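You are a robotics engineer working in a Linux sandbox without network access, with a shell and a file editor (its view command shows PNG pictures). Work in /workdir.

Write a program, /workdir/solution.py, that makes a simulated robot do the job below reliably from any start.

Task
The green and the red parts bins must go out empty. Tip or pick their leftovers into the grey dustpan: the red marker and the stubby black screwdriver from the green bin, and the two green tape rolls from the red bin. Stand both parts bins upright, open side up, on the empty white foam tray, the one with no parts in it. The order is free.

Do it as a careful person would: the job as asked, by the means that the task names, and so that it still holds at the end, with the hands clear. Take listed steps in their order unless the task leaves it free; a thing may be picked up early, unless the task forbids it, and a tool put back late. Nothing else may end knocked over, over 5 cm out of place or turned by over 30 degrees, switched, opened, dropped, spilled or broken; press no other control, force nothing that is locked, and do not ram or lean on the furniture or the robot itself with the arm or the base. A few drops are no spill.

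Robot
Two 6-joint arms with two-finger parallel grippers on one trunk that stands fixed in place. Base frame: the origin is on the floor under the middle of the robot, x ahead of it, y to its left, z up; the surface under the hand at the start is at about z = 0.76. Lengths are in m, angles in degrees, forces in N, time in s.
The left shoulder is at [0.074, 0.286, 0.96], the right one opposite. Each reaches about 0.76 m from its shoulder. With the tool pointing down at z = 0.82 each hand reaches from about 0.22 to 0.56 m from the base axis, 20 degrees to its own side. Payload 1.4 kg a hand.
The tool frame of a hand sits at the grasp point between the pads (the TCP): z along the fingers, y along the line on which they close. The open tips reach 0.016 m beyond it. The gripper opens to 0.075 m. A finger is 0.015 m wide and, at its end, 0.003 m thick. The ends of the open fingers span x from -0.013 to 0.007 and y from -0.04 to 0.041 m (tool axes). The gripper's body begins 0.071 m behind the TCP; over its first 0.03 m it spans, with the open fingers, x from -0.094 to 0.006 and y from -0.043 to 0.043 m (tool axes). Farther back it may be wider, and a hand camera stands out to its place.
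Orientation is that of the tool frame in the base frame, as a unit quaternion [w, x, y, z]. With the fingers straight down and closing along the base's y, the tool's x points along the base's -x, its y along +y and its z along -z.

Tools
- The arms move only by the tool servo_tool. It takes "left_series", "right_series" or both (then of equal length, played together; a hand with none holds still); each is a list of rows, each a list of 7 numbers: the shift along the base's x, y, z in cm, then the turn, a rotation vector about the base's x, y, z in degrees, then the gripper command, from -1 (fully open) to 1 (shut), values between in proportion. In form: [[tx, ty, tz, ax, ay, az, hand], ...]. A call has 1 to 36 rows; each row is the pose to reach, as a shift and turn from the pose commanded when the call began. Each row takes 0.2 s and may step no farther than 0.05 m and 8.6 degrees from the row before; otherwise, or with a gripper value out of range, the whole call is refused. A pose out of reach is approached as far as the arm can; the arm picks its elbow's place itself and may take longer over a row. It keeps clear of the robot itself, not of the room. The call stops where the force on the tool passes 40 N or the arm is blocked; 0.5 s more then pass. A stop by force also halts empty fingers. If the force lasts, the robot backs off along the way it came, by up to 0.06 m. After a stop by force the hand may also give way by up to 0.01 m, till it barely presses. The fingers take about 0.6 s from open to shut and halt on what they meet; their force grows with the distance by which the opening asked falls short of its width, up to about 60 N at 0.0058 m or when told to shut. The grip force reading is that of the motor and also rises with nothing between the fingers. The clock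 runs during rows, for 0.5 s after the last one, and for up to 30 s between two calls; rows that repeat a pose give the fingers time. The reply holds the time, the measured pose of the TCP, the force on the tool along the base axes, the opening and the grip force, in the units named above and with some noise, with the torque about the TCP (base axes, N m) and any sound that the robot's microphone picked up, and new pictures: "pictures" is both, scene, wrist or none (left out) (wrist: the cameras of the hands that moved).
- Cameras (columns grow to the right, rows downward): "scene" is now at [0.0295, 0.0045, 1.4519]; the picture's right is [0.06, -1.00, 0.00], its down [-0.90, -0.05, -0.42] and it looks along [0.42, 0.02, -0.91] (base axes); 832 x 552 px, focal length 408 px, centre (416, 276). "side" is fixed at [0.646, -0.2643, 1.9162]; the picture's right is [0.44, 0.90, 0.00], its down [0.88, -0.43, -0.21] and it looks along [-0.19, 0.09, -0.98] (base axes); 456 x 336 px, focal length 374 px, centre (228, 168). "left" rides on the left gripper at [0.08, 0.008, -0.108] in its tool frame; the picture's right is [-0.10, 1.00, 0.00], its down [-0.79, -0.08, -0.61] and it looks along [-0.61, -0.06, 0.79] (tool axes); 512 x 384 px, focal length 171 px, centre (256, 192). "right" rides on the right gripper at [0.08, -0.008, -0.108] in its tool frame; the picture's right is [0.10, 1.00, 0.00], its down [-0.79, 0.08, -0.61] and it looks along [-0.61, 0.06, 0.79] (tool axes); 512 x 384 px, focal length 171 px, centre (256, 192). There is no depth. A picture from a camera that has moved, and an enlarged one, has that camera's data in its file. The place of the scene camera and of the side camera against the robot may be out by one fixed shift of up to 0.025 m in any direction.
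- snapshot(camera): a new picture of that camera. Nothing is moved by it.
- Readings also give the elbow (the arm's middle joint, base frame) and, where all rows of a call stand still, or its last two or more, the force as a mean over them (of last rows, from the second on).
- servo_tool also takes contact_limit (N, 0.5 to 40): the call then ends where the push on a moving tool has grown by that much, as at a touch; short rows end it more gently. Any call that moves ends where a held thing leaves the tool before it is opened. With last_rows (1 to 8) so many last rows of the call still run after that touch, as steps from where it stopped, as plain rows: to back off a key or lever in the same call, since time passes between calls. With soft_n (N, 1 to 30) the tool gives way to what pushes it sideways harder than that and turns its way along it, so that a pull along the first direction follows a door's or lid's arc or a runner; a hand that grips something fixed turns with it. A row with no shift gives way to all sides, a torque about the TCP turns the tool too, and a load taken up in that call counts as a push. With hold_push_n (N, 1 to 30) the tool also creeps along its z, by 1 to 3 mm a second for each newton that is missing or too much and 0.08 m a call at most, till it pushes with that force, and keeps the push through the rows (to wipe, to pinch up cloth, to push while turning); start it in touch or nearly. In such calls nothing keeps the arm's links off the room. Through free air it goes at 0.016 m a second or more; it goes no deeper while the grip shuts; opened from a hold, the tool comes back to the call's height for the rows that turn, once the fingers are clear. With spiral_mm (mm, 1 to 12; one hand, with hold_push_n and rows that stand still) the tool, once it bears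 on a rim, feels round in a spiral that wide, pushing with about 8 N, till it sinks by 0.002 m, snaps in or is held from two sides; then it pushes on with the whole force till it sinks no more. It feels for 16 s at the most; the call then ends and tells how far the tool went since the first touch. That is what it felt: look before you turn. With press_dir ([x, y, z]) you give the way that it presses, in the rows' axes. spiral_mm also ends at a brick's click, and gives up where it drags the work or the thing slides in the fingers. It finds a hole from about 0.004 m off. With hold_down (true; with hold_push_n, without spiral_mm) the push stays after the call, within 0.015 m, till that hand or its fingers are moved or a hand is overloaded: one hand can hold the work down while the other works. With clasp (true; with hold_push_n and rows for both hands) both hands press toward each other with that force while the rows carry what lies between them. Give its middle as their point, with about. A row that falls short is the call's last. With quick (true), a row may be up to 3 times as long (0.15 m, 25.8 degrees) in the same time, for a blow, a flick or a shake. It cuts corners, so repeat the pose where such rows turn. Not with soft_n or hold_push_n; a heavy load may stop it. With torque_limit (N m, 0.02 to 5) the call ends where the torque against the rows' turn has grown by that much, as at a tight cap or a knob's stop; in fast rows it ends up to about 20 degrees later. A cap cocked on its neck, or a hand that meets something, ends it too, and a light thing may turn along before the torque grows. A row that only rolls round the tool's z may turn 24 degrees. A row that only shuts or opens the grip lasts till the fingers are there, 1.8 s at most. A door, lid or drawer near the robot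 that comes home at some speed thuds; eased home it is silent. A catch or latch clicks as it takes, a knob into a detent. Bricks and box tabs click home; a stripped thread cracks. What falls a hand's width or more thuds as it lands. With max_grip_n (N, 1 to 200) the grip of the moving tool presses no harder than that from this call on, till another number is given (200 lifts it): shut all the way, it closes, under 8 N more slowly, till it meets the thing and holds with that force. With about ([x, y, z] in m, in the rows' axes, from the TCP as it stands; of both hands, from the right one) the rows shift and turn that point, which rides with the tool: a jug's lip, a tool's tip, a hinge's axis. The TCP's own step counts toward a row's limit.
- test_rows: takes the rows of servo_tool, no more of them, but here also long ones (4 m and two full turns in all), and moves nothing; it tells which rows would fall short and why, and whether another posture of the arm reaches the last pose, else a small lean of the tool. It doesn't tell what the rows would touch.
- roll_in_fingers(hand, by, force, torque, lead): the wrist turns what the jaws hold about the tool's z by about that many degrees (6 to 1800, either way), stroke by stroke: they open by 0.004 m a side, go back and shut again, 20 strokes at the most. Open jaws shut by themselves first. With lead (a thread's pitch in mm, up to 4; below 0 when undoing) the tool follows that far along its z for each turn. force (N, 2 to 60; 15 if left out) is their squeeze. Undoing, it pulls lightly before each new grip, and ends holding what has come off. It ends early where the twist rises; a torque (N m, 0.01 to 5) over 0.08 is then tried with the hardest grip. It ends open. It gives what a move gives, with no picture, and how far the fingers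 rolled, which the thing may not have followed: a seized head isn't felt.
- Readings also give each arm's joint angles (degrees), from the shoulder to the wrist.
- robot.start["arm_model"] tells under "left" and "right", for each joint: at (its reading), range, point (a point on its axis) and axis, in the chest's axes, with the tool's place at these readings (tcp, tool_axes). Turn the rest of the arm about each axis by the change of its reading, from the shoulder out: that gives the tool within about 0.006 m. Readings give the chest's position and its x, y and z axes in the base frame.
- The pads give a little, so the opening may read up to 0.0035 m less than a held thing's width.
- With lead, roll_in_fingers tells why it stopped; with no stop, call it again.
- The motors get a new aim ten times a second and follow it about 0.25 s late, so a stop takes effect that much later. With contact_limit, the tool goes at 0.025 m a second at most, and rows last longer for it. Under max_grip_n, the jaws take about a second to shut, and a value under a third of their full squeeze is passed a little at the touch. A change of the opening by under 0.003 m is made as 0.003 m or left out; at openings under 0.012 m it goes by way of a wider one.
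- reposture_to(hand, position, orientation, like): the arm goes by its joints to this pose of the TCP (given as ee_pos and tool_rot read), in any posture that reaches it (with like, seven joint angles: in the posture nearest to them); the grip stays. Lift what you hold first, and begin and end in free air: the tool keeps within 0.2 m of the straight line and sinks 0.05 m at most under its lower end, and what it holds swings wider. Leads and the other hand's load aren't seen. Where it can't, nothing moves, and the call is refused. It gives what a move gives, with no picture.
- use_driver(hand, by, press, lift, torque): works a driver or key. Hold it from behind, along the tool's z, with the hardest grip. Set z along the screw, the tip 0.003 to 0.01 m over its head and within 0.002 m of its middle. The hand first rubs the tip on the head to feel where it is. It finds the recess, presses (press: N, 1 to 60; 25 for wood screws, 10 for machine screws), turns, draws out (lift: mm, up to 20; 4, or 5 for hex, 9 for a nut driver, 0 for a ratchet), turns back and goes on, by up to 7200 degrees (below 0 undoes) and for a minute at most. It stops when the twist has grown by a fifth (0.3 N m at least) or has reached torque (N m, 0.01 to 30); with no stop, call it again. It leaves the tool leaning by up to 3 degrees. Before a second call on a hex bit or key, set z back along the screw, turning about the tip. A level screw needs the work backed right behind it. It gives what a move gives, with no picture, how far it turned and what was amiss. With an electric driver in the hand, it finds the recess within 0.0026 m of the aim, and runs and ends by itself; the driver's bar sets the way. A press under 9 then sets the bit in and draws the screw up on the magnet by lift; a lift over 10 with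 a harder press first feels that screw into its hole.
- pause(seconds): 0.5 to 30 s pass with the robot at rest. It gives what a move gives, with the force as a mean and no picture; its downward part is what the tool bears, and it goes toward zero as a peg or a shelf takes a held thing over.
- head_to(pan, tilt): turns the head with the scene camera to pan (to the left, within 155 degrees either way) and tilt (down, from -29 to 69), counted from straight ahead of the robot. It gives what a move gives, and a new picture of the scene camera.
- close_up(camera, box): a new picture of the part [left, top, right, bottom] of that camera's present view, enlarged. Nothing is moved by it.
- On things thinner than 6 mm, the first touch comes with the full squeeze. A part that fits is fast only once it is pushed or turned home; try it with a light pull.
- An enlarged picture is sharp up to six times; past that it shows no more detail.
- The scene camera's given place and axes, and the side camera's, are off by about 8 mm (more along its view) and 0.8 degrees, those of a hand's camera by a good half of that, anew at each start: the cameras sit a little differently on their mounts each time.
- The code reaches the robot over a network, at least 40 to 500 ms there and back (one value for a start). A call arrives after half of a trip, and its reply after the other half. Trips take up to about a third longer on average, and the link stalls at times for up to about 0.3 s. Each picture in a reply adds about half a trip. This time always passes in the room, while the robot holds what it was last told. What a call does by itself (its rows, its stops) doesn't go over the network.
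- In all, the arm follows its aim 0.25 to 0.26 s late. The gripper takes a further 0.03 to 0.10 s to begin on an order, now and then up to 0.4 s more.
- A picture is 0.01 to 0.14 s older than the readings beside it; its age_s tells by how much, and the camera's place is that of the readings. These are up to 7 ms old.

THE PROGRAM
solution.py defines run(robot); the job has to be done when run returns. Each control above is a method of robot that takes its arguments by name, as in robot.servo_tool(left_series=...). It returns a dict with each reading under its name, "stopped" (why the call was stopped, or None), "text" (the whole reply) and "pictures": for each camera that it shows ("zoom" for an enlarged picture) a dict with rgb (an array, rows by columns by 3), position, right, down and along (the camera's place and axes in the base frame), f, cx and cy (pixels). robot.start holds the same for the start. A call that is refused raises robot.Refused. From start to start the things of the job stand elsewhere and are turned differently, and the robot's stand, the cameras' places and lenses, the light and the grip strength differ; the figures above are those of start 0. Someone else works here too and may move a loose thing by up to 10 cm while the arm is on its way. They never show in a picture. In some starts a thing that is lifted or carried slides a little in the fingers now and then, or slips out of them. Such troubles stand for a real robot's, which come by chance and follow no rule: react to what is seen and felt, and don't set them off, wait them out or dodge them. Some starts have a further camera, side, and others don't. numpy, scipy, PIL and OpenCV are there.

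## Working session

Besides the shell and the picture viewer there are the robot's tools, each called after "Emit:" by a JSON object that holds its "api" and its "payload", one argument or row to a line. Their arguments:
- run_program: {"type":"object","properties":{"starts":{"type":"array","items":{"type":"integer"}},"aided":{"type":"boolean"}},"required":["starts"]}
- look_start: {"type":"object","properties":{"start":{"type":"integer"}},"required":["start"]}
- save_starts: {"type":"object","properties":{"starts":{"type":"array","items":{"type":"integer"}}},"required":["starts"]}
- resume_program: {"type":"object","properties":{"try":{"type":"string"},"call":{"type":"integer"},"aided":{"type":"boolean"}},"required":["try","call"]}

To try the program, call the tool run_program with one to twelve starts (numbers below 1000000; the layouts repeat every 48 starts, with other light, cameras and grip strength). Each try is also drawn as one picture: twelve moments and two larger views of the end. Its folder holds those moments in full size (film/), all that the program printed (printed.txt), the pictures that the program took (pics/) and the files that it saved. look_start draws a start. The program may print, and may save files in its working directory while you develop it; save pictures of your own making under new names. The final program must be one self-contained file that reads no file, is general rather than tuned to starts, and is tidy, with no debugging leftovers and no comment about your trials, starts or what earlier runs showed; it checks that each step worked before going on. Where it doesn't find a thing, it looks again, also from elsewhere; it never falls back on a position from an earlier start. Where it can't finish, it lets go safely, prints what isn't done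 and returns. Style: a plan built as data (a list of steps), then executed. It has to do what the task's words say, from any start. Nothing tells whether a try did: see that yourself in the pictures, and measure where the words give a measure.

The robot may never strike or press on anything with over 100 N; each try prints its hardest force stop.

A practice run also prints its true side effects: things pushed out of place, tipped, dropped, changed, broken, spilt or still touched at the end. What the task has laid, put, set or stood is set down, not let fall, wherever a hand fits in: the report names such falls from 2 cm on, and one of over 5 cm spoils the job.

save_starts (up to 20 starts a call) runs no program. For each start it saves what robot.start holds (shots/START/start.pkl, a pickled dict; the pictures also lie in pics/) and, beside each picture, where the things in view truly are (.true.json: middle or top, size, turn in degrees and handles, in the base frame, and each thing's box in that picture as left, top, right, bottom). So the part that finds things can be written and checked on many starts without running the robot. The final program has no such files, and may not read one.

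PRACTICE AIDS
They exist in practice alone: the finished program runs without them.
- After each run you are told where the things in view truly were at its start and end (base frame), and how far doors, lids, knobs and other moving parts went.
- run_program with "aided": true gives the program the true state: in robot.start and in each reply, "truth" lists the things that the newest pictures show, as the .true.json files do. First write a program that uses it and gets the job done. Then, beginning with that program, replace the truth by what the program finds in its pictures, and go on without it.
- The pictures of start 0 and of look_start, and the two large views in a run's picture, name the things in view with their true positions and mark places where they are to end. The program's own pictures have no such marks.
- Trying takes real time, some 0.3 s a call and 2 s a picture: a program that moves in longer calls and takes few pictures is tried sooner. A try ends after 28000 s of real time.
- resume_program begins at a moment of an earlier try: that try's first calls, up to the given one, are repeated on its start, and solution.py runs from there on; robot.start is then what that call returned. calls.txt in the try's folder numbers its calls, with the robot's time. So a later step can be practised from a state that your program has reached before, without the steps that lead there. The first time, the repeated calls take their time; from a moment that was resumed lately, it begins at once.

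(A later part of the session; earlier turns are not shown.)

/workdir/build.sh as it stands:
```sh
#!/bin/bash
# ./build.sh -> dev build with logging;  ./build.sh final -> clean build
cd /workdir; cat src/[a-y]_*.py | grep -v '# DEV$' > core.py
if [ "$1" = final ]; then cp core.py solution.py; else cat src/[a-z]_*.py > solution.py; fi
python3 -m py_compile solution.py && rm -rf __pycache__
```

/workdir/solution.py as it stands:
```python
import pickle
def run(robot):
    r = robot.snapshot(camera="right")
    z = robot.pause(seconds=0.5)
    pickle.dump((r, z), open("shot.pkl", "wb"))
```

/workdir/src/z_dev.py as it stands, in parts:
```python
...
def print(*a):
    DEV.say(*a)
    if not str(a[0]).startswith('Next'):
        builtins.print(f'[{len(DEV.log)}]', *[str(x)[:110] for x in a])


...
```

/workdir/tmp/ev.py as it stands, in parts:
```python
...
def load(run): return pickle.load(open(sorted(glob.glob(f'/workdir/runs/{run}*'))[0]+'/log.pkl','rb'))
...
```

```bash
cd /workdir; cat src/d_plan.py
```

```text
# ---------------------------------------------------------------- planning

def edge_points(solids, step=0.007):
    """Points along the edges of eight-cornered solids."""
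    points = []
    for solid in solids:
        for a, b in ((a, a | bit) for a in range(8) for bit in (1, 2, 4) if not a & bit):
            points.append(np.linspace(solid[a], solid[b], int(np.linalg.norm(solid[b] - solid[a]) / step) + 2))
    return np.unique(np.round(np.vstack(points) / 0.002), axis=0) * 0.002


def clearance(poses, points, walls, far=0.03):
    """For each pose of a body, the distance from its points to the nearest wall; walls reach down to the bench."""
    room = np.full(len(poses.pos), far)
    size = np.linalg.norm(points, axis=1).max() + far
    for frame, (xs, ys, zs) in walls:
        local = frame.inverse() @ poses
        low, high = np.array([xs[0], ys[0], -9]), np.array([xs[1], ys[1], zs[1]])
        near = np.linalg.norm(local.pos - np.clip(local.pos, low, high), axis=1) < size
        if near.any():
            cloud = local.rot[near].astype(np.float32) @ points.T.astype(np.float32)
            cloud += (local.pos[near] - (low + high) / 2).astype(np.float32)[..., None]
            cloud = np.maximum(abs(cloud) - ((high - low) / 2).astype(np.float32)[:, None], 0)
            room[near] = np.minimum(room[near], np.sqrt(np.einsum("nip,nip->np", cloud, cloud).min(1)))
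    return room


def hand_clearance(hand, poses, openings, walls, astride=False):
    """The same for a hand. Unless it is to be astride a wall, the gap between its fingertips counts as part of it."""
    room = np.zeros(len(openings))
    for opening in np.unique(openings):
        gap = [] if astride else [block([0, 0], [-opening / 2, opening / 2], [0.016, 0.016])]
        points = edge_points(gripper_solids(opening) + camera_solids(hand) + gap)
        room[openings == opening] = clearance(poses[openings == opening], points, walls)
    return room


def risk(room):
    """The cost of passing a thing at this distance."""
    return 4 * np.exp(-room / 0.004) + 50 * (room < 0.003)


def strain(margin):
    """The cost of working this near to the limit of the arm's reach."""
    return 1.5 * (1 - np.clip(margin, 0, 1)) ** 2 + 50 * (margin < 0.1)


def tool_axes(yaw, tilt, lean=0):
    """The tool pointing down, then tilted about its closing line, leaned sideways and turned about the vertical."""
    angles = np.stack(np.broadcast_arrays(yaw, lean, np.negative(tilt)), -1)
    return Rotation.from_euler("ZXY", angles, degrees=True).as_matrix() @ DOWN


def both_ways(skews):
    return np.concatenate([np.array(skews), np.array(skews) + 180])


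class Grips:
    """Ways to take a thing: the tool's poses in its frame, the openings before and after the grip, and the costs.

    Where there is a stroke, the fingers don't grip but rake the thing that far along its y.
    """

    def __init__(self, pose, opening, width, cost, stroke=0):
        self.pose, self.opening, self.width, self.cost, self.stroke = pose, opening, width, cost, stroke

    def __getitem__(self, index):
        return Grips(self.pose[index], self.opening[index], self.width[index], self.cost[index], self.stroke)


# The ways to pinch each leftover: where along it and how far aside, its width there, the height of the fingertips
# and a cost; then the shifts, turns, leans and openings to choose from. The second way takes a roll by its wall.
Pinch = namedtuple("Pinch", "along aside width gap cost shift yaw lean opening")
PINCHES = {
    "tape": [Pinch(0, 0, 0.062, 0.002, 0, [-0.004, 0, 0.004], range(0, 360, 10), 0, 0.075),
             Pinch(0, [-0.021, 0.021], 0.016, 0.007, 3, 0, range(0, 360, 10), 0, 0.036)],
    "marker": [Pinch(0, 0, 0.018, 0.002, 0, [-0.03, -0.015, 0, 0.015, 0.03], both_ways(range(-20, 21, 10)),
                     [-10, 0, 10], [0.032, 0.046])],
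    "screwdriver": [Pinch(-0.023, 0, 0.034, 0.002, 0, [-0.01, 0, 0.01], both_ways(range(-30, 31, 10)),
                          range(-20, 21, 10), [0.05, 0.06])]}


def pinches(hand, item, walls):
    """The ways to pinch a leftover between these walls."""
    along, aside, width, gap, cost, shift, yaw, lean, opening, tilt = np.hstack(
        [combinations(*pinch, range(-10, 46, 5)) for pinch in PINCHES[item.kind]])
    rot, height = tool_axes(yaw, tilt, lean), LEFTOVERS[item.kind]["middle"]
    spin = yaw * (item.kind == "tape")
    pos = (turn(spin[:, None] * UP) @ np.c_[along + shift, aside, 0 * aside + height][..., None])[..., 0]
    pos -= rot @ [-0.003 - 0.2 * (height - 0.009), 0, 0.007 - (height - 0.009)]
    tips = np.min([(rot @ [x, 0, 0.016])[:, 2] for x in (-0.007, 0.007)], axis=0) - abs(rot[:, 2, 1]) * opening / 2
    poses = Pose(pos - rot[:, :, 2] * ((pos[:, 2] + tips - gap) / rot[:, 2, 2])[:, None], rot)
    skew = abs(wrap(yaw - spin, 180))
    fit = (opening - width / np.cos(np.radians(skew)) - 0.022 * np.tan(np.radians(skew))) / 2
    cost += 0.5 * risk(fit) + (skew / 40) ** 2 + (lean / 30) ** 2 + ((tilt - 15) / 60) ** 2
    grips = Grips(poses, opening, width, cost + 0.2 * (shift / shift.max()) ** 2)[cost < 10]
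    grips.cost += risk(hand_clearance(hand, item.pose @ grips.pose, grips.opening, walls))
    return grips


def rakes(hand, item, walls):
    """The ways to set the shut fingers behind a leftover, so as to draw it away from a wall."""
    pinch, steps = PINCHES[item.kind][0], np.arange(0.01, 0.07, 0.01)
    side = max((1, -1), key=lambda side: clearance(item.pose[None], block([pinch.along], side * steps, [0]), walls)[0])
    short, shift, yaw, lean, tilt = combinations(np.arange(-0.004, pinch.width / 2 + 0.009, 0.003), pinch.shift[::2],
                                                 range(0, 360, 15), range(-30, 31, 15), range(0, 31, 10))
    rot, shut = tool_axes(yaw, tilt, lean), np.zeros(len(yaw))
    tips = rot @ block([-0.007, 0.007], [-0.003, 0.003], [0.016]).T
    poses = Pose(np.c_[pinch.along + shift, side * (short - pinch.width / 2 - (side * tips[:, 1]).max(1)),
                       0.003 - tips[:, 2].min(1)], rot)
    grips = Grips(poses, shut, shut, 8 + short / 0.003 + (lean / 40) ** 2 + (shift / 0.03) ** 2, side * 0.028)
    grips = grips[hand_clearance(hand, item.pose @ grips.pose, shut, walls) > 0.002]
    grips.cost += risk(hand_clearance(hand, item.pose @ grips.pose.moved([0, grips.stroke, 0]), grips.opening, walls))
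    return grips


def leftover_grips(hand, item, walls):
    """The ways to pinch a leftover and, if most of them have no room, the ways to rake it free."""
    ways = [pinches(hand, item, walls)]
    if item.kind != "tape" and np.mean(ways[0].cost < 20) < 0.05:
        ways.append(rakes(hand, item, walls))
    return [grips for grips in ways if len(grips.cost)]


def hover(poses, top=BENCH + BIN_HEIGHT):
    """Tool poses raised till the fingertips pass over a height."""
    return poses.at_height(np.maximum(poses.pos[..., 2], top + 0.04))


def reach_cost(arm, poses, top=BENCH + BIN_HEIGHT):
    return strain(np.minimum(arm.margin(poses), arm.margin(hover(poses, top))))


def plan_pick(arm, item, walls, near=None):
    """The best way to get hold of a leftover, and how much of its cost is due to the arm's reach."""
    choices, anywhere = [], np.inf
    for grips in leftover_grips(arm.hand, item, walls):
        poses, anywhere = item.pose @ grips.pose, min(anywhere, grips.cost.min())
        grips.cost += reach_cost(arm, poses)
        change = 0 if near is None else 1.5 * np.linalg.norm(poses.rot - near.rot, axis=(1, 2))
        choices.append(grips[np.argmin(grips.cost + change)])
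    best = min(choices, key=lambda grip: grip.cost)
    return best, best.cost - anywhere


def plan_drop(arm, kind, grip, pan, wish, things, items):
    """The best place for a leftover in the dustpan near the one wished for, as a pose in the pan's frame."""
    x, y, yaw = combinations(np.arange(0.005, 0.096, 0.005), np.arange(-0.09, 0.091, 0.005), np.arange(0, 360, 15))
    spots = Pose.flat(x, y, FLOORS["pan"][2], yaw)
    cost = reach_cost(arm, pan.pose @ spots @ grip.pose, BENCH + 0.05) + np.hypot(x - wish[0], y - wish[1]) / 0.015
    if kind != "tape":
        cost += 2 * np.sin(np.radians(yaw)) ** 2
    keep = np.argsort(cost + 3 * (np.round(x / 0.005) % 3 + np.round(y / 0.005) % 3 > 0))[:2500]
    spots, cost = spots[keep], cost[keep]
    body, openings = edge_points([block(*box) for box in LEFTOVERS[kind]["body"]]), np.full(len(cost), grip.opening)
    for walls, weight in ((walls_of(things), 2), (walls_of(items), 0.6)):
        cost += weight * risk(clearance(pan.pose @ spots, body, walls))
        cost += weight * risk(hand_clearance(arm.hand, pan.pose @ spots @ grip.pose, openings, walls))
    DEV.say("   drop", kind, round(cost.min(), 1), spots[np.argmin(cost)].pos, spots[np.argmin(cost)].yaw)  # DEV
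    return spots[np.argmin(cost)]


def bin_grips():
    """The ways to take a bin by a side wall."""
    side, along, yaw, tilt, opening = combinations([1, -1], np.arange(-0.06, 0.061, 0.02), [0, 180],
                                                   [10, 18, 25, 30, 35], [0.018, 0.03])
    poses = Pose(np.c_[along, side * (BIN_WIDTH - 0.002), 0 * along + BIN_HEIGHT - 0.02], tool_axes(yaw, tilt))
    cost = 0.5 * risk((opening - BIN_WALL) / 2) + (along / 0.07) ** 2 + ((tilt - 20) / 40) ** 2
    return Grips(poses, opening, np.full(len(cost), BIN_WALL), cost)


BIN_GRIPS, RELEASE = bin_grips(), 0.016
FOOTPRINT = np.vstack([edge_points([block([-BIN_LENGTH, BIN_LENGTH], [-BIN_WIDTH, BIN_WIDTH], [0, 0])]),
                       patch((-0.09, 0.09), (-0.045, 0.045), 0.03)])


def carry_way(start, goal, others):
    """A bin's poses from above its start to above its goal: along the bench, or just over what is in the way."""
    way = start.toward(goal, np.linspace(0, 1, int(start.gap(goal)[0] / 0.02) + 4)).at_height(BENCH)
    heights = np.full(len(way.pos), BENCH + 0.003)
    for other in others:
        room = clearance(way, FOOTPRINT, [(other.pose, other.box)], 0.06)
        if np.any(room <= min(0.012, 0.7 * room[0], 0.7 * room[-1] or 1)):
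            near = room <= min(0.04, 0.7 * room[-1])
            heights = np.maximum(heights, near * (other.pose.pos[2] + other.box[2, 1] + 0.025))
    heights = np.maximum.accumulate(heights[::-1])[::-1]
    for k in range(1, len(heights)):
        heights[k] = max(heights[k], heights[k - 1] - 0.02)
    return way.at_height(heights)


def plan_carry(arms, start, goal, others):
    """The best way to move a bin: cost, arm, grip."""
    way, walls = carry_way(start, goal, others), walls_of(others)
    highest = np.flatnonzero(way.pos[:, 2] == way.pos[0, 2])[-1]
    stations = [start, start.moved(UP * 0.06), way[0], way[highest], way[-1], goal.moved(UP * 0.06), goal]
    best = (np.inf, None, None)
    for arm in arms:
        cost = BIN_GRIPS.cost + strain(np.min([arm.margin(station @ BIN_GRIPS.pose) for station in stations], axis=0))
        keep = np.argsort(cost)[:60]
        keep = keep[cost[keep] < 10]
        if len(keep):
            grips = BIN_GRIPS[keep]
            cost = cost[keep] + risk(hand_clearance(arm.hand, start @ grips.pose, grips.opening, walls, True))
            cost += risk(hand_clearance(arm.hand, goal @ grips.pose, np.full(len(keep), RELEASE), walls, True))
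            plan = (cost.min() + 8 * (way.pos[0, 2] - BENCH), arm, grips[np.argmin(cost)])
            best = min(best, plan, key=lambda plan: plan[0])
    return best


def cheapest(goals, costs, more, tries=40):
    """The goal with the least cost, of which a part is known for all and the rest is worked out one by one."""
    best = (np.inf, None)
    for k in np.argsort(costs)[:tries]:
        if costs[k] < min(best[0], 50):
            best = min(best, (costs[k] + more(goals[k]), goals[k]), key=lambda pair: pair[0])
    return best


def tray_slots(start, tray, others, side):
    """Places for a bin on the tray, the first one at the far side, and their costs."""
    x, y, yaw = combinations([-0.028, -0.014, 0], np.arange(-0.102, 0.103, 0.004), [0, 180])
    slots = tray.pose @ Pose.flat(x, y, FLOORS["tray"][2], yaw)
    bins = [other for other in others if other.kind == "bin"]
    cost = risk(clearance(slots, FOOTPRINT, [(other.pose, other.box) for other in bins]))
    cost += 2 * risk(clearance(slots, FOOTPRINT * 0.97, tray.walls())) + (wrap(slots.yaw - start.yaw) / 100) ** 2
    if not any(tray.holds(other.pose.pos) for other in bins):
        cost += 60 * np.maximum(side * (slots.pos[:, 1] - tray.pose.pos[1]) + 0.094, 0)
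    return slots, cost


def plan_stand(arms, start, tray, others, side, tries=40):
    return cheapest(*tray_slots(start, tray, others, side), lambda slot: plan_carry(arms, start, slot, others)[0], tries)


def plan_shift(arms, picker, parts_bin, items, tray, others, edge):
    """The best place on the bench for a bin, where it can be emptied and taken on from: cost, pose."""
    start = parts_bin.pose
    x, y, yaw = combinations(edge + np.arange(0.095, 0.16, 0.015), np.arange(-0.1, 0.25, 0.01), np.arange(-60, 61, 7.5))
    spots = Pose.flat(x, y, BENCH, start.yaw + yaw)
    room = clearance(spots, FOOTPRINT, [(other.pose, other.box) for other in others])
    cost = 2 * risk(room - 0.004) + (yaw / 50) ** 2 + 2 * np.linalg.norm(spots.pos - start.pos, axis=1)
    cost += 20 * np.maximum(edge + 0.11 - x, 0)
    spots, cost = spots[cost < 10], cost[cost < 10]
    for item in items:
        costs = np.min([grips.cost[k] + reach_cost(picker, spots @ item.local @ grips.pose[k])
                        for grips in leftover_grips(picker.hand, item, parts_bin.walls())
                        for k in np.argsort(grips.cost)[:150]], axis=0)
        cost += costs - costs.min()
    return cheapest(spots, cost, lambda spot: plan_carry(arms, start, spot, others)[0] +
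                    plan_stand(arms, spot, tray, others, SIDE[picker.hand], 2)[0])


def plan_view(arm, points, weights, walls):
    """The pose from which the hand camera best shows some points: the weight shown, the pose, which are shown."""
    steps = np.arange(-0.12, 0.121, 0.04)
    dx, dy, yaw, tilt, lean = combinations(steps, steps, np.arange(-90, 91, 30), [0, 15, 30], [-20, 0, 20])
    top = max(frame.pos[2] + box[2][1] for frame, box in walls)
    poses = Pose(np.average(points, axis=0, weights=weights) + np.c_[dx, dy, 0 * dx], tool_axes(yaw, tilt, lean))
    poses = poses.at_height(top + 0.055)
    poses = poses[arm.margin(poses) > 0.4]
    if len(poses.pos) == 0:
        return 0, None, None
    eyes = poses @ arm.mount
    x, y, z = np.moveaxis(eyes.inverse().put(points), -1, 0)
    shown = (abs(x) < 1.1 * z) & (y > -0.95 * z) & (y < -0.15 * z) & in_sight(eyes.pos, points, walls)
    way = points - eyes.pos[:, None]
    worth = (shown * -way[..., 2] / np.linalg.norm(way, axis=2)) @ weights
    best = np.argmax(worth)
    return worth[best], poses[best], shown[best]
```

```bash
cd /workdir; cat src/e_job.py
```

```text
# ---------------------------------------------------------------- the job

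class Job:
    """What is known of the bench, and the skills that work on it."""

    HEAD = [(0, 58), (12, 62), (-12, 52)]

    def __init__(self, robot):
        self.robot, self.arms = robot, [Arm(robot, hand) for hand in SIDE]
        self.things = {name: Thing(name, kind, colour) for name, kind, colour in THINGS}
        self.pan, self.tray, self.bench = self.things["dustpan"], self.things["tray"], Thing("bench", "bench", "bench")
        self.bins = [thing for thing in self.things.values() if thing.kind == "bin"]
        self.items, self.refuge = [], None
        self.head, self.overview, self.scene_fix, self.gains = None, None, None, None

    def others(self, thing=None):
        return [other for other in self.things.values() if other is not thing and other.pose is not None]

    def walls(self, but=None):
        return walls_of([thing for thing in self.others() + self.items if thing is not but])

    @property
    def picker(self):
        """The arm on the side of the dustpan."""
        return min(self.arms, key=lambda arm: np.linalg.norm(arm_base(arm.hand) - self.pan.pose.pos))

    def level_under(self, thing, point):
        on_tray = thing.kind == "bin" and self.tray.pose is not None and self.tray.holds(point)
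        return BENCH + FLOORS["tray"][2] * on_tray

    # ---- seeing

    def scene_view(self, picture):
        if self.gains is None:
            self.gains = white_balance(picture["rgb"])
        view = View(picture, self.gains)
        view.pose = view.pose @ (self.scene_fix or Pose())
        view.hidden = view.cover([solid for arm in self.arms for solid in arm.solids()], int(0.02 * view.f))
        return view

    def close_up(self, things):
        """An enlarged picture of some things from the scene camera."""
        pixels = self.overview.pixels(np.vstack([solid for thing in things for solid in thing.solids()]))
        low, high = np.maximum(pixels.min(0) - 25, 0), np.minimum(pixels.max(0) + 25, self.overview.shape[::-1])
        reply = self.robot.close_up(camera="scene", box=[*map(int, low), *map(int, high)])
        return self.scene_view(reply["pictures"]["zoom"])

    def track(self, view, things):
        """Follow things in a scene picture, and search for those that have gone. Tells which are missing."""
        missing = []
        for thing in things:
            others = self.others(thing)
            score, pose = (0, None) if thing.pose is None else refit(view, thing, thing.pose, others)
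            if score < 0.6:
                pose = search(view, thing, others, lambda point: self.level_under(thing, point))
                score, pose = refit(view, thing, pose, others)
                DEV.say("   search", thing.name, round(score, 2))  # DEV
            if score > 0.4:
                thing.pose = pose.at_height(self.level_under(thing, pose.pos))
            else:
                missing.append(thing.name)
        return missing

    def locate(self, things):
        """Find things with the scene camera, turning the head if they don't show."""
        for head in self.HEAD:
            turned, self.head = head != self.head, head
            reply = self.robot.head_to(pan=head[0], tilt=head[1]) if turned else self.robot.snapshot(camera="scene")
            self.overview = self.scene_view(reply["pictures"]["scene"])
            missing = self.track(self.overview, things)
            if not missing:
                return
        raise Trouble("cannot find the " + " or the ".join(missing))

    def survey(self):
        """Find all the things, and the leftovers that the scene camera sees."""
        self.locate(self.things.values())
        view, given = self.overview, self.overview.pose
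        play = [0.015] * 3 + [0.8] * 3 if self.scene_fix is None else np.zeros(6)
        align(view, self.others(), play, [LEVEL * [0.05, 0.05, 0, 0, 0, 10]] * 4, [8, 5, 3, 3, 3])
        if self.scene_fix is None:
            self.scene_fix, self.bench.pose = given.inverse() @ view.pose, Pose([bench_edge(view), 0, BENCH])
        DEV.seen("survey", self, view)  # DEV
        homes = [self.pan] + [thing for thing in self.bins if not self.tray.holds(thing.pose.pos)]
        self.note(self.close_up(homes), homes)

    def note(self, view, homes):
        """Bring the leftovers known up to date with a picture of these things."""
        things = self.others()
        found = [item for home in homes for kind in LEFTOVERS for item in spot(view, kind, home, things)
                 if home is not self.bench or not any(thing.holds(item.pose.pos) for thing in things)]
        unseen = [old for old in self.items if old.home not in homes or old.score < SEEN or old.part_shown(view, things) < 0.7]
        self.items = []
        for item in sorted(found + unseen, key=lambda item: -item.score * (1 if item in found else 0.5)):
            alike = [other for other in self.items if other.kind == item.kind]
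            if len(alike) < LEFTOVERS[item.kind]["count"] and all(item.distance(other) > 0.045 for other in alike):
                self.items.append(item)
        DEV.noted(self, view, homes, found)  # DEV

    def look(self, arm, close=False):
        """Work out from a picture of the hand camera where the hand truly is among the things.

        From close by the walls glare, so there a poor fit is left unused instead of being taken for a change.
        """
        view, tool, things = arm.view(), arm.pose, self.others()
        for again in (False, True):
            firsts = [thing.pose for thing in things]
            align(view, things, arm.doubt, [LEVEL * [0.002, 0.002, 0, 0, 0, 0.5]] * 4, [30, 24, 18, 12, 8, 5], tool.pos)
            align(view, things, arm.doubt / 3, [LEVEL * [0.003, 0.003, 0, 0, 0, 1]] * 4, [8, 5, 3, 3, 3], tool.pos)
            DEV.seen("look", self, view, arm, tool, view.pose @ arm.mount.inverse())  # DEV
            lost = [thing for thing in things if thing.seen > 40 and thing.match < (0.6 if close else 0.35)]
            if not lost:
                arm.locate(view.pose @ arm.mount.inverse())
                return view
            view.pose = tool @ arm.mount
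            for thing, pose in zip(things, firsts):
                thing.pose = pose
            if close:
                return view
            if again or not arm.loaded:
                raise Trouble(f"the {lost[0].name} is not where it was")
            self.locate(lost)

    def watch(self, arm, parts_bin, grip, lifted):
        """Work out from an enlarged scene picture where the bin in the hand truly is. Tells the tool's pose in its frame."""
        parts_bin.pose, things = arm.pose @ grip.inverse(), self.others()
        view, play = self.close_up([parts_bin, self.tray]), np.array([0.015, 0.015, 0.006, 4, 4, 4]) * (1 if lifted else LEVEL)
        plays = [play if thing is parts_bin else LEVEL * [0.004, 0.004, 0, 0, 0, 1] for thing in things]
        align(view, things, np.zeros(6), plays, [36, 28, 20, 14, 8, 5, 3, 3])
        DEV.seen("watch", self, view, arm, arm.pose, parts_bin.pose @ grip)  # DEV
        if parts_bin.seen > 40 and parts_bin.match < 0.35:
            raise Trouble(f"the {parts_bin.name} is not in the hand as it was")
        lost = [thing for thing in self.others(parts_bin) if thing.seen > 60 and thing.match < 0.35]
        if lost:
            self.locate(lost)
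        return parts_bin.pose.inverse() @ arm.pose

    def peer_into(self, home, is_found):
        """Look with a hand camera at the parts of a floor that the scene camera cannot see."""
        xs, ys, _ = FLOORS[home.kind]
        points = home.pose.put(patch(np.add(xs, [0.025, -0.025]), np.add(ys, [0.025, -0.025]), 0.02) + UP * 0.02)
        if home is self.bench:
            points = points[[not any(thing.holds(point, -0.02) for thing in self.others()) for point in points]]
        hidden = ~in_sight(self.overview.pose.pos[None], points, self.walls())[0]
        weights = np.where(hidden, 1.0, 0.001 if home is self.bench else 0.2)
        for _ in range(2):
            views = [(*plan_view(arm, points, weights, self.walls()), arm) for arm in self.arms]
            worth, pose, shown, arm = max(views, key=lambda view: view[0] * (1.3 if view[3] is self.picker else 1))
            if worth < 1 or is_found():
                return
            self.go(arm, pose, arm.WIDEST)
            self.note(self.look(arm), [home])
            weights = weights * ~shown + 1e-3

    def find(self, kind, source, count):
        """A leftover that is not yet in the dustpan; none if enough of its kind turn out to lie there."""
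        def loose():
            return [item for item in self.items if item.kind == kind and not item.in_pan]

        def is_found():
            return loose() or self.is_cleared(kind, source, count)

        laid = [item for item in self.items if item.kind == kind and item.score == 0]
        homes = [self.pan, self.things[source]] if laid else [self.things[source], self.pan]
        for home in homes + [self.bench] + [thing for thing in self.bins if thing not in homes]:
            if not is_found() and home is self.bench:
                self.withdraw()
                self.note(self.close_up([home]), [home])
            if not is_found():
                self.peer_into(home, is_found)
        if not is_found():
            if not laid:
                raise Trouble(f"cannot find the {kind}")
            print(f"The {kind} shows nowhere else, so it counts as lying where it was laid in the dustpan.")
            laid[0].score = SEEN / 2
        return max(loose(), key=lambda item: item.score + (item.home.name == source), default=None)

    # ---- moving

    def go(self, arm, pose, opening):
        for other in self.arms:
            if other is not arm:
                other.park()
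        arm.travel(pose, opening)

    def withdraw(self):
        """Put down what a hand still holds, and take the hands up and out of the way."""
        for arm in self.arms:
            if arm.loaded:
                above, rest = self.refuge
                try:
                    arm.glide(arm.drawn_in(arm.pose.at_height(max(arm.pose.pos[2], above.pos[2]))), above, step=0.012)
                except Trouble:
                    rest = arm.pose.at_height(rest.pos[2])
                arm.lower(rest)
            if arm.opening == 0 and arm.width > 0.0012:
                arm.grip(arm.width + 0.014)
            near = [thing for thing in self.others() if np.linalg.norm(thing.pose.pos - arm.pose.pos) < 0.3]
            top = max([thing.pose.pos[2] + thing.box[2, 1] for thing in near], default=BENCH + BIN_HEIGHT)
            way = arm.pose.toward(hover(arm.pose, top), np.linspace(0, 1, 12))
            way = way[arm.margin(way) > 0.05]
            if len(way.pos) and way.pos[-1, 2] > arm.pose.pos[2] + 0.01:
                arm.glide(way[-1], step=0.015)
            arm.park()

    def hover_over(self, arm, item):
        """Bring the open hand over a leftover. Tells the leftover as seen from there, and how to take it."""
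        grip, _ = plan_pick(arm, item, self.walls(item))
        self.go(arm, arm.drawn_in(hover(item.pose @ grip.pose)), grip.opening)
        for _ in range(4):
            self.note(self.look(arm), [item.home])
            alike = [new for new in self.items if new.kind == item.kind and new.home is item.home and not new.in_pan]
            if not alike:
                raise Trouble(f"the {item.kind} is not where it was")
            item = min(alike, key=item.distance)
            grip, _ = plan_pick(arm, item, self.walls(item), arm.pose)
            DEV.say("   pick", item.kind, round(grip.cost, 1), grip.opening, grip.stroke)  # DEV
            if grip.cost > 20:
                raise Trouble(f"the hand has no room to take the {item.kind}")
            distance, angle = arm.pose.gap(hover(item.pose @ grip.pose))
            arm.opening = grip.opening
            arm.settle(hover(item.pose @ grip.pose))
            if distance < 0.012 and angle < 6:
                break
        return item, grip

    def reach_for(self, arm, item):
        """Bring the fingers down to just above a leftover. Tells the leftover, where it lies and how to take it."""
        item, grip = self.hover_over(arm, item)
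        self.items.remove(item)
        above = UP * (2 * LEFTOVERS[item.kind]["middle"] + 0.011)
        if arm.lower((item.pose @ grip.pose).moved(above)) > 0.01:
            raise Trouble("the hand met something on its way down")
        view, across = self.look(arm, close=True), arm.pose.rot[:, 1] * [1, 1, 0]
        seen = [new.pose.pos - item.pose.pos for new in spot(view, item.kind, item.home, self.others())]
        offsets = [offset @ across for offset in seen if np.linalg.norm(offset) < 0.04 and abs(offset @ across) < 0.01]
        DEV.say("   close", np.round(offsets, 4), round(item.part_shown(view, self.others()), 2))  # DEV
        if seen and not offsets and item.part_shown(view, self.others()) > 0.6:
            raise Trouble(f"the {item.kind} is not where it was")
        place = item.pose.moved(across * offsets[0]) if offsets and not grip.stroke else item.pose
        arm.settle((place @ grip.pose).moved(above), 0.005)
        return item, place, grip

    def rake(self, arm, place, grip):
        """Draw a leftover away from a wall with the shut fingers."""
        arm.lower(place @ grip.pose, tries=1)
        end = (place @ grip.pose).moved(grip.stroke * place.rot[:, 1])
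        arm.follow(arm.line([end.at_height(max(end.pos[2], arm.pose.pos[2] - 0.005))], 0.004), contact_limit=20)

    def pick(self, arm, item, place, grip):
        """Take a leftover and lift it clear. Tells how the hand holds it."""
        if arm.lower(place @ grip.pose) > 0.007:
            raise Trouble(f"the fingers came down on the {item.kind}")
        self.refuge = (hover(arm.pose), arm.pose)
        arm.grip(0, 25)
        DEV.say("   width", arm.width)  # DEV
        if abs(arm.width - grip.width) > 0.006:
            arm.grip(grip.opening)
            raise Trouble(f"the fingers missed the {item.kind}")
        held = place.inverse() @ arm.pose
        held = held.moved(held.rot[:, 1] * ((grip.pose.pos - held.pos) @ held.rot[:, 1]))
        arm.glide(arm.drawn_in(hover(arm.pose)), step=0.012)
        return Grips(held, min(grip.width + 0.014, arm.WIDEST), grip.width, 0)

    def lay(self, arm, kind, grip, wish):
        """Lay the leftover in the hand into the dustpan."""
        place = plan_drop(arm, kind, grip, self.pan, wish, self.others(), self.items)
        arm.glide(arm.drawn_in(hover(self.pan.pose @ place @ grip.pose)))
        for height in (0.07, 0.055):
            planned = self.pan.pose
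            self.look(arm)
            if self.pan.pose.gap(planned)[0] > 0.015:
                place = plan_drop(arm, kind, grip, self.pan, wish, self.others(), self.items)
            rest = self.pan.pose @ place @ grip.pose
            self.refuge = (rest.moved(UP * 0.07), rest)
            (arm.glide if height > 0.06 else arm.settle)(rest.moved(UP * height))
        if arm.lower(rest, press=0.003) > 0.03:
            raise Trouble("something is in the way in the dustpan")
        if not arm.loaded:
            raise Trouble(f"the {kind} has left the hand")
        arm.grip(grip.opening)
        self.items.append(Leftover(kind, self.pan, place, 0))

    def take(self, arm, parts_bin, grip):
        """Take a bin by a side wall. Tells the tool's pose in its frame."""
        self.go(arm, (parts_bin.pose @ grip.pose).moved(UP * 0.065), grip.opening)
        for attempt in range(3):
            self.look(arm)
            above = (parts_bin.pose @ grip.pose).moved(UP * 0.048)
            distance = arm.pose.gap(above)[0]
            arm.settle(above)
            if attempt and distance < 0.006:
                break
        if arm.lower(parts_bin.pose @ grip.pose) > 0.008:
            raise Trouble(f"the fingers came down on the {parts_bin.name}")
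        self.refuge = (arm.pose, arm.pose)
        arm.grip(0)
        DEV.say("   width", arm.width)  # DEV
        if not arm.loaded or arm.width > grip.width + 0.004:
            arm.grip(grip.opening)
            raise Trouble(f"the fingers missed the {parts_bin.name}")
        held = parts_bin.pose.inverse() @ arm.pose
        held.pos[1] = grip.pose.pos[1]
        return held

    def carry(self, parts_bin, base, place):
        """Slide or lift a bin to a place on the bench or the tray."""
        others = self.others(parts_bin)
        cost, arm, grip = plan_carry(self.arms, parts_bin.pose, base.pose @ place, others)
        DEV.say("   carry", parts_bin.name, round(cost, 1), arm.hand, grip.pose.pos, grip.opening, place.pos, place.yaw)  # DEV
        held = self.take(arm, parts_bin, grip)
        way = carry_way(parts_bin.pose, base.pose @ place, others)
        lifted = way.pos[0, 2] > BENCH + 0.01
        self.refuge = (way[0] @ held, arm.pose)
        if lifted:
            arm.glide(way[0] @ held, step=0.012)
            held = self.watch(arm, parts_bin, held, lifted)
        short = np.linalg.norm((way.pos - way.pos[-1])[:, :2], axis=1) > 0.025
        if short.any():
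            arm.glide(*[way[k] @ held for k in np.flatnonzero(short)], step=0.03)
            held = self.watch(arm, parts_bin, held, lifted)
        for _ in range(3):
            above = (base.pose @ place).at_height(way.pos[-1, 2])
            arm.settle(above @ held, 0.008)
            held = self.watch(arm, parts_bin, held, lifted)
            distance, angle = parts_bin.pose.gap(above)
            if distance < 0.007 and angle < 2.5:
                break
        goal = base.pose @ place
        self.refuge = (above @ held, goal @ held)
        if above.pos[2] > goal.pos[2] + 0.02:
            arm.settle(goal.moved(UP * 0.016) @ held, 0.005)
        if arm.lower(goal @ held, press=0.006) > 0.016:
            raise Trouble(f"something is under the {parts_bin.name}")
        arm.grip(RELEASE)
        parts_bin.pose = goal

    def make_room(self, parts_bin):
        """Move a bin to where it can be emptied and taken on from. Tells whether there was a better place."""
        items, others = [item for item in self.items if item.home is parts_bin], self.others(parts_bin)
        _, goal = plan_shift(self.arms, self.picker, parts_bin, items, self.tray, others, self.bench.pose.pos[0])
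        if goal is None or np.all(np.less(goal.gap(parts_bin.pose), [0.015, 7])):
            return False
        self.carry(parts_bin, self.bench, self.bench.pose.inverse() @ goal)
        return True

    # ---- the steps

    def is_cleared(self, kind, source, count, wish=None):
        """Whether so many leftovers of a kind have been seen in the dustpan."""
        return sum(item.kind == kind and item.in_pan and item.score > 0 for item in self.items) >= count

    def clear(self, kind, source, count, wish):
        """Bring one leftover into the dustpan; or first its bin within easy reach, or itself away from a wall."""
        arm, item = self.picker, self.find(kind, source, count)
        if item is None:
            return
        _, stretch = plan_pick(arm, item, self.walls(item))
        if stretch > 0.7 and item.home.kind == "bin" and self.make_room(item.home):
            return
        item, place, grip = self.reach_for(arm, item)
        if grip.stroke:
            self.rake(arm, place, grip)
        else:
            self.lay(arm, kind, self.pick(arm, item, place, grip), wish)

    def is_stood(self, name):
        """Whether a bin stands on the tray and leaves room there for the other."""
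        parts_bin = self.things[name]
        stood = [thing for thing in self.bins if all(self.tray.holds(p, -0.003) for p in thing.pose.put(FOOTPRINT * 0.97))]
        return parts_bin in stood and (stood == self.bins or tray_slots(parts_bin.pose, self.tray, stood, 0)[1].min() < 10)

    def stand(self, name):
        """Stand a bin on the tray, or first move it to where a hand can take it there."""
        parts_bin = self.things[name]
        if any(item.home is parts_bin for item in self.items):
            raise Trouble(f"the {name} is not empty")
        cost, slot = plan_stand(self.arms, parts_bin.pose, self.tray, self.others(parts_bin), SIDE[self.picker.hand])
        if cost > 4 and self.make_room(parts_bin):
            return
        if cost > 20:
            raise Trouble(f"no hand can take the {name} to the tray")
        self.carry(parts_bin, self.tray, self.tray.pose.inverse() @ slot)


# ---------------------------------------------------------------- the plan

THINGS = [("tray", "tray", "white"), ("red bin", "bin", "red"), ("green bin", "bin", "green"), ("dustpan", "pan", "grey")]

Step = namedtuple("Step", "purpose is_done act arguments")
PLAN = [
    Step("the first tape roll into the dustpan", Job.is_cleared, Job.clear, ("tape", "red bin", 1, (0.01, 0.055))),
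    Step("the second tape roll into the dustpan", Job.is_cleared, Job.clear, ("tape", "red bin", 2, (0.085, 0.06))),
    Step("the red bin onto the tray", Job.is_stood, Job.stand, ("red bin",)),
    Step("the marker into the dustpan", Job.is_cleared, Job.clear, ("marker", "green bin", 1, (0.055, -0.015))),
    Step("the screwdriver into the dustpan", Job.is_cleared, Job.clear, ("screwdriver", "green bin", 1, (0.06, -0.07))),
    Step("the green bin onto the tray", Job.is_stood, Job.stand, ("green bin",)),
]
MOST_TRIES, MOST_ROUNDS = 7, 45


def run(robot):
    """Look at the bench, do the first step of the plan that isn't done, and so on till all are seen to be done."""
    job, tried, left = Job(robot), [], PLAN
    for rounds in range(MOST_ROUNDS + 1):
        try:
            job.withdraw()
            job.survey()
            left = [step for step in PLAN if not step.is_done(job, *step.arguments)]
            step = next((step for step in left if tried.count(step) < MOST_TRIES), None)
            if step is None or rounds == MOST_ROUNDS:
                break
            tried.append(step)
            print("Next:", step.purpose)
            step.act(job, *step.arguments)
        except (Trouble, robot.Refused) as trouble:
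            print("Trouble:", trouble)
    print("Not done: " + "; ".join(step.purpose for step in left) if left else "All done.")
```

```bash
cd /workdir; cat src/z_dev.py; cat tmp/ed.py; cat tmp/sl.py; cat tmp/tr.sh
```

```text
import pickle, time, traceback, builtins
np.set_printoptions(precision=4, suppress=True, linewidth=200)


def print(*a):
    DEV.say(*a)
    if not str(a[0]).startswith('Next'):
        builtins.print(f'[{len(DEV.log)}]', *[str(x)[:110] for x in a])


class DEV:
    log, views, lines = [], [], []

    @staticmethod
    def say(*a):
        DEV.lines.append(' '.join(map(str, a)))

    @staticmethod
    def keep(tag, job, view, arm=None, tool=None):
        x = DEV.log[-1]['reply']['pictures']; hand = 'zoom' if 'zoom' in x else 'scene' if 'scene' in x else list(x)[0]
        if tag == 'look' and hand != arm.hand: return
        gains = job.gains if hand in ('zoom', 'scene') else [a for a in job.arms if a.hand == hand][0].gains
        DEV.views.append(dict(call=len(DEV.log), tag=tag, hand=hand, pose=(view.pose.pos, view.pose.rot),
                              prior=None if tool is None else (tool.pos, tool.rot), mount=(arm.mount.pos, arm.mount.rot) if arm else None,
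                              gains=gains, hidden=np.packbits(view.hidden > .5), edge=job.bench.pose.pos[0],
                              things={t.name: (t.pose.pos.copy(), t.pose.rot.copy()) for t in job.others()}))

    @staticmethod
    def seen(tag, job, view, arm=None, tool=None, seen=None):
        things = job.others()
        s = ' '.join(f'{t.name[:3]} {t.match:.2f}/{t.seen}' for t in things if t.seen)
        if arm:
            s += f' d {np.round((seen.pos - tool.pos) * 1000, 1)} {np.round(turn_vector(seen.rot @ tool.rot.T), 1)}'
        else:
            s += ' | ' + ' '.join(f'{t.name[:3]} {t.pose.pos[0]:.3f},{t.pose.pos[1]:.3f},{t.pose.yaw:.0f}' for t in things) + f' edge {job.bench.pose.pos[0]:.3f}'
        DEV.say(f'  [{len(DEV.log)}] {tag}', s)
        DEV.keep(tag, job, view, arm, tool)

    @staticmethod
    def noted(job, view, homes, found):
        DEV.say(f'  [{len(DEV.log)}]   ' + ' '.join(f'{"" if i in job.items else "X"}{"" if i in found else "old:"}{i.home.name[:3]}/{i.kind[:2]} {i.local.pos[0]:.3f},{i.local.pos[1]:.3f},{i.local.yaw:.0f} s{i.score:.2f} |'
                                                    for i in found + [i for i in job.items if i not in found and i.home in homes]))
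        DEV.keep('note', job, view)
        DEV.views[-1]['homes'] = [h.name for h in homes]


class Spy:
    def __init__(self, robot):
        self._robot, self.start, self.Refused = robot, robot.start, robot.Refused

    def __getattr__(self, name):
        def call(**kw):
            reply = getattr(self._robot, name)(**kw)
            DEV.log.append(dict(name=name, kw=kw, reply=reply))
            extra = [l for l in reply['text'].split('\n') if any(w in l for w in ('reach', 'sound', 'short', 'heard'))]
            if extra or (reply['stopped'] and 'contact_limit' not in kw):
                DEV.say(f'  [{len(DEV.log)}] !!', extra, reply['stopped'])
            return reply
        return call


_run = run


def run(robot):
    t0 = time.process_time()
    try:
        _run(Spy(robot))
    except Exception:
        builtins.print(traceback.format_exc()); DEV.say(traceback.format_exc())
    pickle.dump(dict(start=robot.start, log=DEV.log, views=DEV.views), open('log.pkl', 'wb'))
    open('dev.txt', 'w').write('\n'.join(DEV.lines) + '\n')
    print('END pics', len({v['call'] for v in DEV.views}), f'cpu {time.process_time() - t0:.0f}')
K='/workdir/src/c_kin.py'; J='/workdir/src/e_job.py'; B='/workdir/src/b_view.py'; A='/workdir/src/a_geom.py'; P='/workdir/src/d_plan.py'; Z='/workdir/src/z_dev.py'
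def sub(f,a,b):
    s=open(f).read(); assert s.count(a)==1,(f,a,s.count(a)); open(f,'w').write(s.replace(a,b))
def between(f,a,b,new):
    s=open(f).read(); assert s.count(a)==1,(f,a,s.count(a)); i=s.index(a); j=s.index(b,i+1); open(f,'w').write(s[:i]+new+s[j:])
from ev import *
# in-hand slide of everything carried: change of the thing's centre in the tool frame since the grip
for run in sum([sorted(glob.glob(f'/workdir/runs/{r}*')) for r in sys.argv[1:]],[]):
    D=pickle.load(open(run+'/log.pkl','rb')); held={}; out=[]
    for k,c in enumerate(D['log'],1):
        r=c['reply']
        if 'left_width' not in r: continue
        for h in SIDE:
            w,x,y,z=r[h+'_tool_rot']; tool=Pose(r[h+'_ee_pos'],Rotation.from_quat([x,y,z,w]).as_matrix())
            on=r[h+'_grasp_force']>5 and r[h+'_width']>.0012
            tr=[t for t in r.get('truth',[]) if 'centre' in t and (t['name'] in NAMES or 'bin' in t['name'])]
            if on and h not in held:
                tr=[t for t in tr if ('bin' in t['name'])==(r[h+'_width']<.006)]
                if tr:
                    t=min(tr,key=lambda t:np.linalg.norm(t['centre']-tool.pos)); held[h]=[t['name'],tool.pos[2]-t['centre'][2],k,r[h+'_grasp_force'],[],tool.pos[2]]
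            elif on:
                tr=[t for t in tr if t['name']==held[h][0]]
                if tr:
                    t=min(tr,key=lambda t:np.linalg.norm(t['centre']-tool.pos)); held[h][4].append((round(1000*(tool.pos[2]-t['centre'][2]-held[h][1])),t.get('tilt'),r[h+'_width'],tool.pos[2]-held[h][5]))
            elif h in held:
                n,_,k0,f,L,_=held.pop(h)
                if L and (max(abs(a[0]) for a in L)>9 or 'left the tool' in (r['stopped'] or '')): out.append(f"   {n[:5]}@{k0}-{k} f{f:.0f} up{max(a[3] for a in L):.2f} {'SLIP' if r['stopped'] else ''} "+' '.join(f'{a[0]}/{a[1]}' for a in L)+f' w {min(a[2] for a in L)}')
                elif not L and r['stopped']: out.append(f'   {n[:5]}@{k0} SLIP at once')
    if out: print(run[-11:]); print('\n'.join(out))
#!/bin/bash
# tr.sh RUN [before] [after] [max]
grep -m${4:-9} -B${2:-8} -A${3:-0} 'Trouble' /workdir/runs/$1/dev.txt | cut -c1-210
```

```bash
cd /workdir; ./build.sh; cat tmp/ev.py; cat > tmp/hs.py <<'EOF'
from ev import *
import cv2
ims=[]
for r in ['015_start23','016_start23','014_start27']:
    snap,p=pickle.load(open(f'/workdir/runs/{r}/shot.pkl','rb'))
    print(r, list(snap['pictures']), p['right_ee_pos'], p['right_width'], [ (t['name'],np.round(t.get('centre',0),3),t.get('tilt')) for t in snap.get('truth',[]) if 'bin' in t['name']])
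    ims.append(snap['pictures']['right']['rgb'])
cv2.imwrite('/workdir/tmp/a.png', np.hstack(ims)[...,::-1])
EOF
cd tmp; python3 hs.py
```

```text
from dev import *
NAMES={'insulating tape':'tape','marker pen':'marker','stubby screwdriver':'screwdriver'}
KEY={'red bin':'red','green bin':'green','dustpan':'pan','tray':'tray'}
KIND={'red bin':('bin','red'),'green bin':('bin','green'),'dustpan':('pan','grey'),'tray':('tray','white')}
def load(run): return pickle.load(open(sorted(glob.glob(f'/workdir/runs/{run}*'))[0]+'/log.pkl','rb'))
def view_of(D,v):
    x=D['log'][v['call']-1]['reply']; V=View(x['pictures'][v['hand']],v['gains']); V.pose=Pose(*v['pose'])
    V.hidden=np.unpackbits(v['hidden']).reshape(V.shape).astype(np.float32)
    T={n:Thing(n,*KIND[n],Pose(*p)) for n,p in v['things'].items()}
    return V,T,x
def show(D,calls,n=3,s=1):
    ims=[]
    for v in D['views']:
        if v['call'] in calls:
            V,T,x=view_of(D,v); im=draw(V,list(T.values()),s)
            if v['hand']=='scene': im=cv2.resize(im[130*s:400*s,200*s:760*s],(512*s,247*s)); im=np.vstack([im,np.zeros((137*s,512*s,3),'uint8')])
            if v['hand']=='zoom': im=cv2.resize(im,(512*s,384*s))
            cv2.putText(im,str(v['call']),(5,im.shape[0]-8),0,.7,(255,255,255),2); ims.append(im)
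    save(grid(ims,n))
def errs(D):
    T0={}
    for v in D['views']:
        x=D['log'][v['call']-1]['reply']; TT=truth_things(x.get('truth',[])); T0.update(TT)
        ref='tray' if v['hand'] in('right','zoom') else 'dustpan'
        if KEY[ref] not in T0: continue
        s=''
        tl={t['name']:t.get('tilt') for t in x.get('truth',[])}
        for n,p in v['things'].items():
            if n==ref or KEY[n] not in TT: continue
            P_=Pose(*p); c=P_.put([0,0,.0625]) if 'bin' in n else P_.pos; tc=TT[KEY[n]].pose.pos+([0,0,.0625] if 'bin' in n else 0)
            e=Pose(*v['things'][ref]).local(c)-T0[KEY[ref]].pose.local(tc)
            s+=f' {n[:3]} {np.round(e*1000)} {wrap(P_.yaw-TT[KEY[n]].pose.yaw):.0f}° t{P_.tilt:.0f}/{tl.get({"red bin":"red reject bin","green bin":"green parts bin"}.get(n))}'
        print(v['call'],v['hand'],s)
if __name__=='__main__':
    D=load(sys.argv[1])
    if len(sys.argv)>2: show(D,list(map(int,sys.argv[2:])))
    else: errs(D)
015_start23 ['right'] [0.4468, -0.0277, 0.8678] 0.0029 [('green parts bin', array([ 0.51 , -0.17 ,  0.822]), 0), ('red reject bin', array([0.482, 0.039, 0.822]), 0)]
016_start23 ['right'] [0.4902, -0.5903, 0.9302] 0.0029 [('green parts bin', array([ 0.51 , -0.17 ,  0.822]), 0), ('red reject bin', array([ 0.525, -0.51 ,  0.891]), 4)]
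014_start27 ['right'] [0.4673, 0.0017, 1.0171] 0.0022 [('green parts bin', array([ 0.41 , -0.12 ,  0.822]), 0), ('red reject bin', array([0.448, 0.066, 0.935]), 4)]
```

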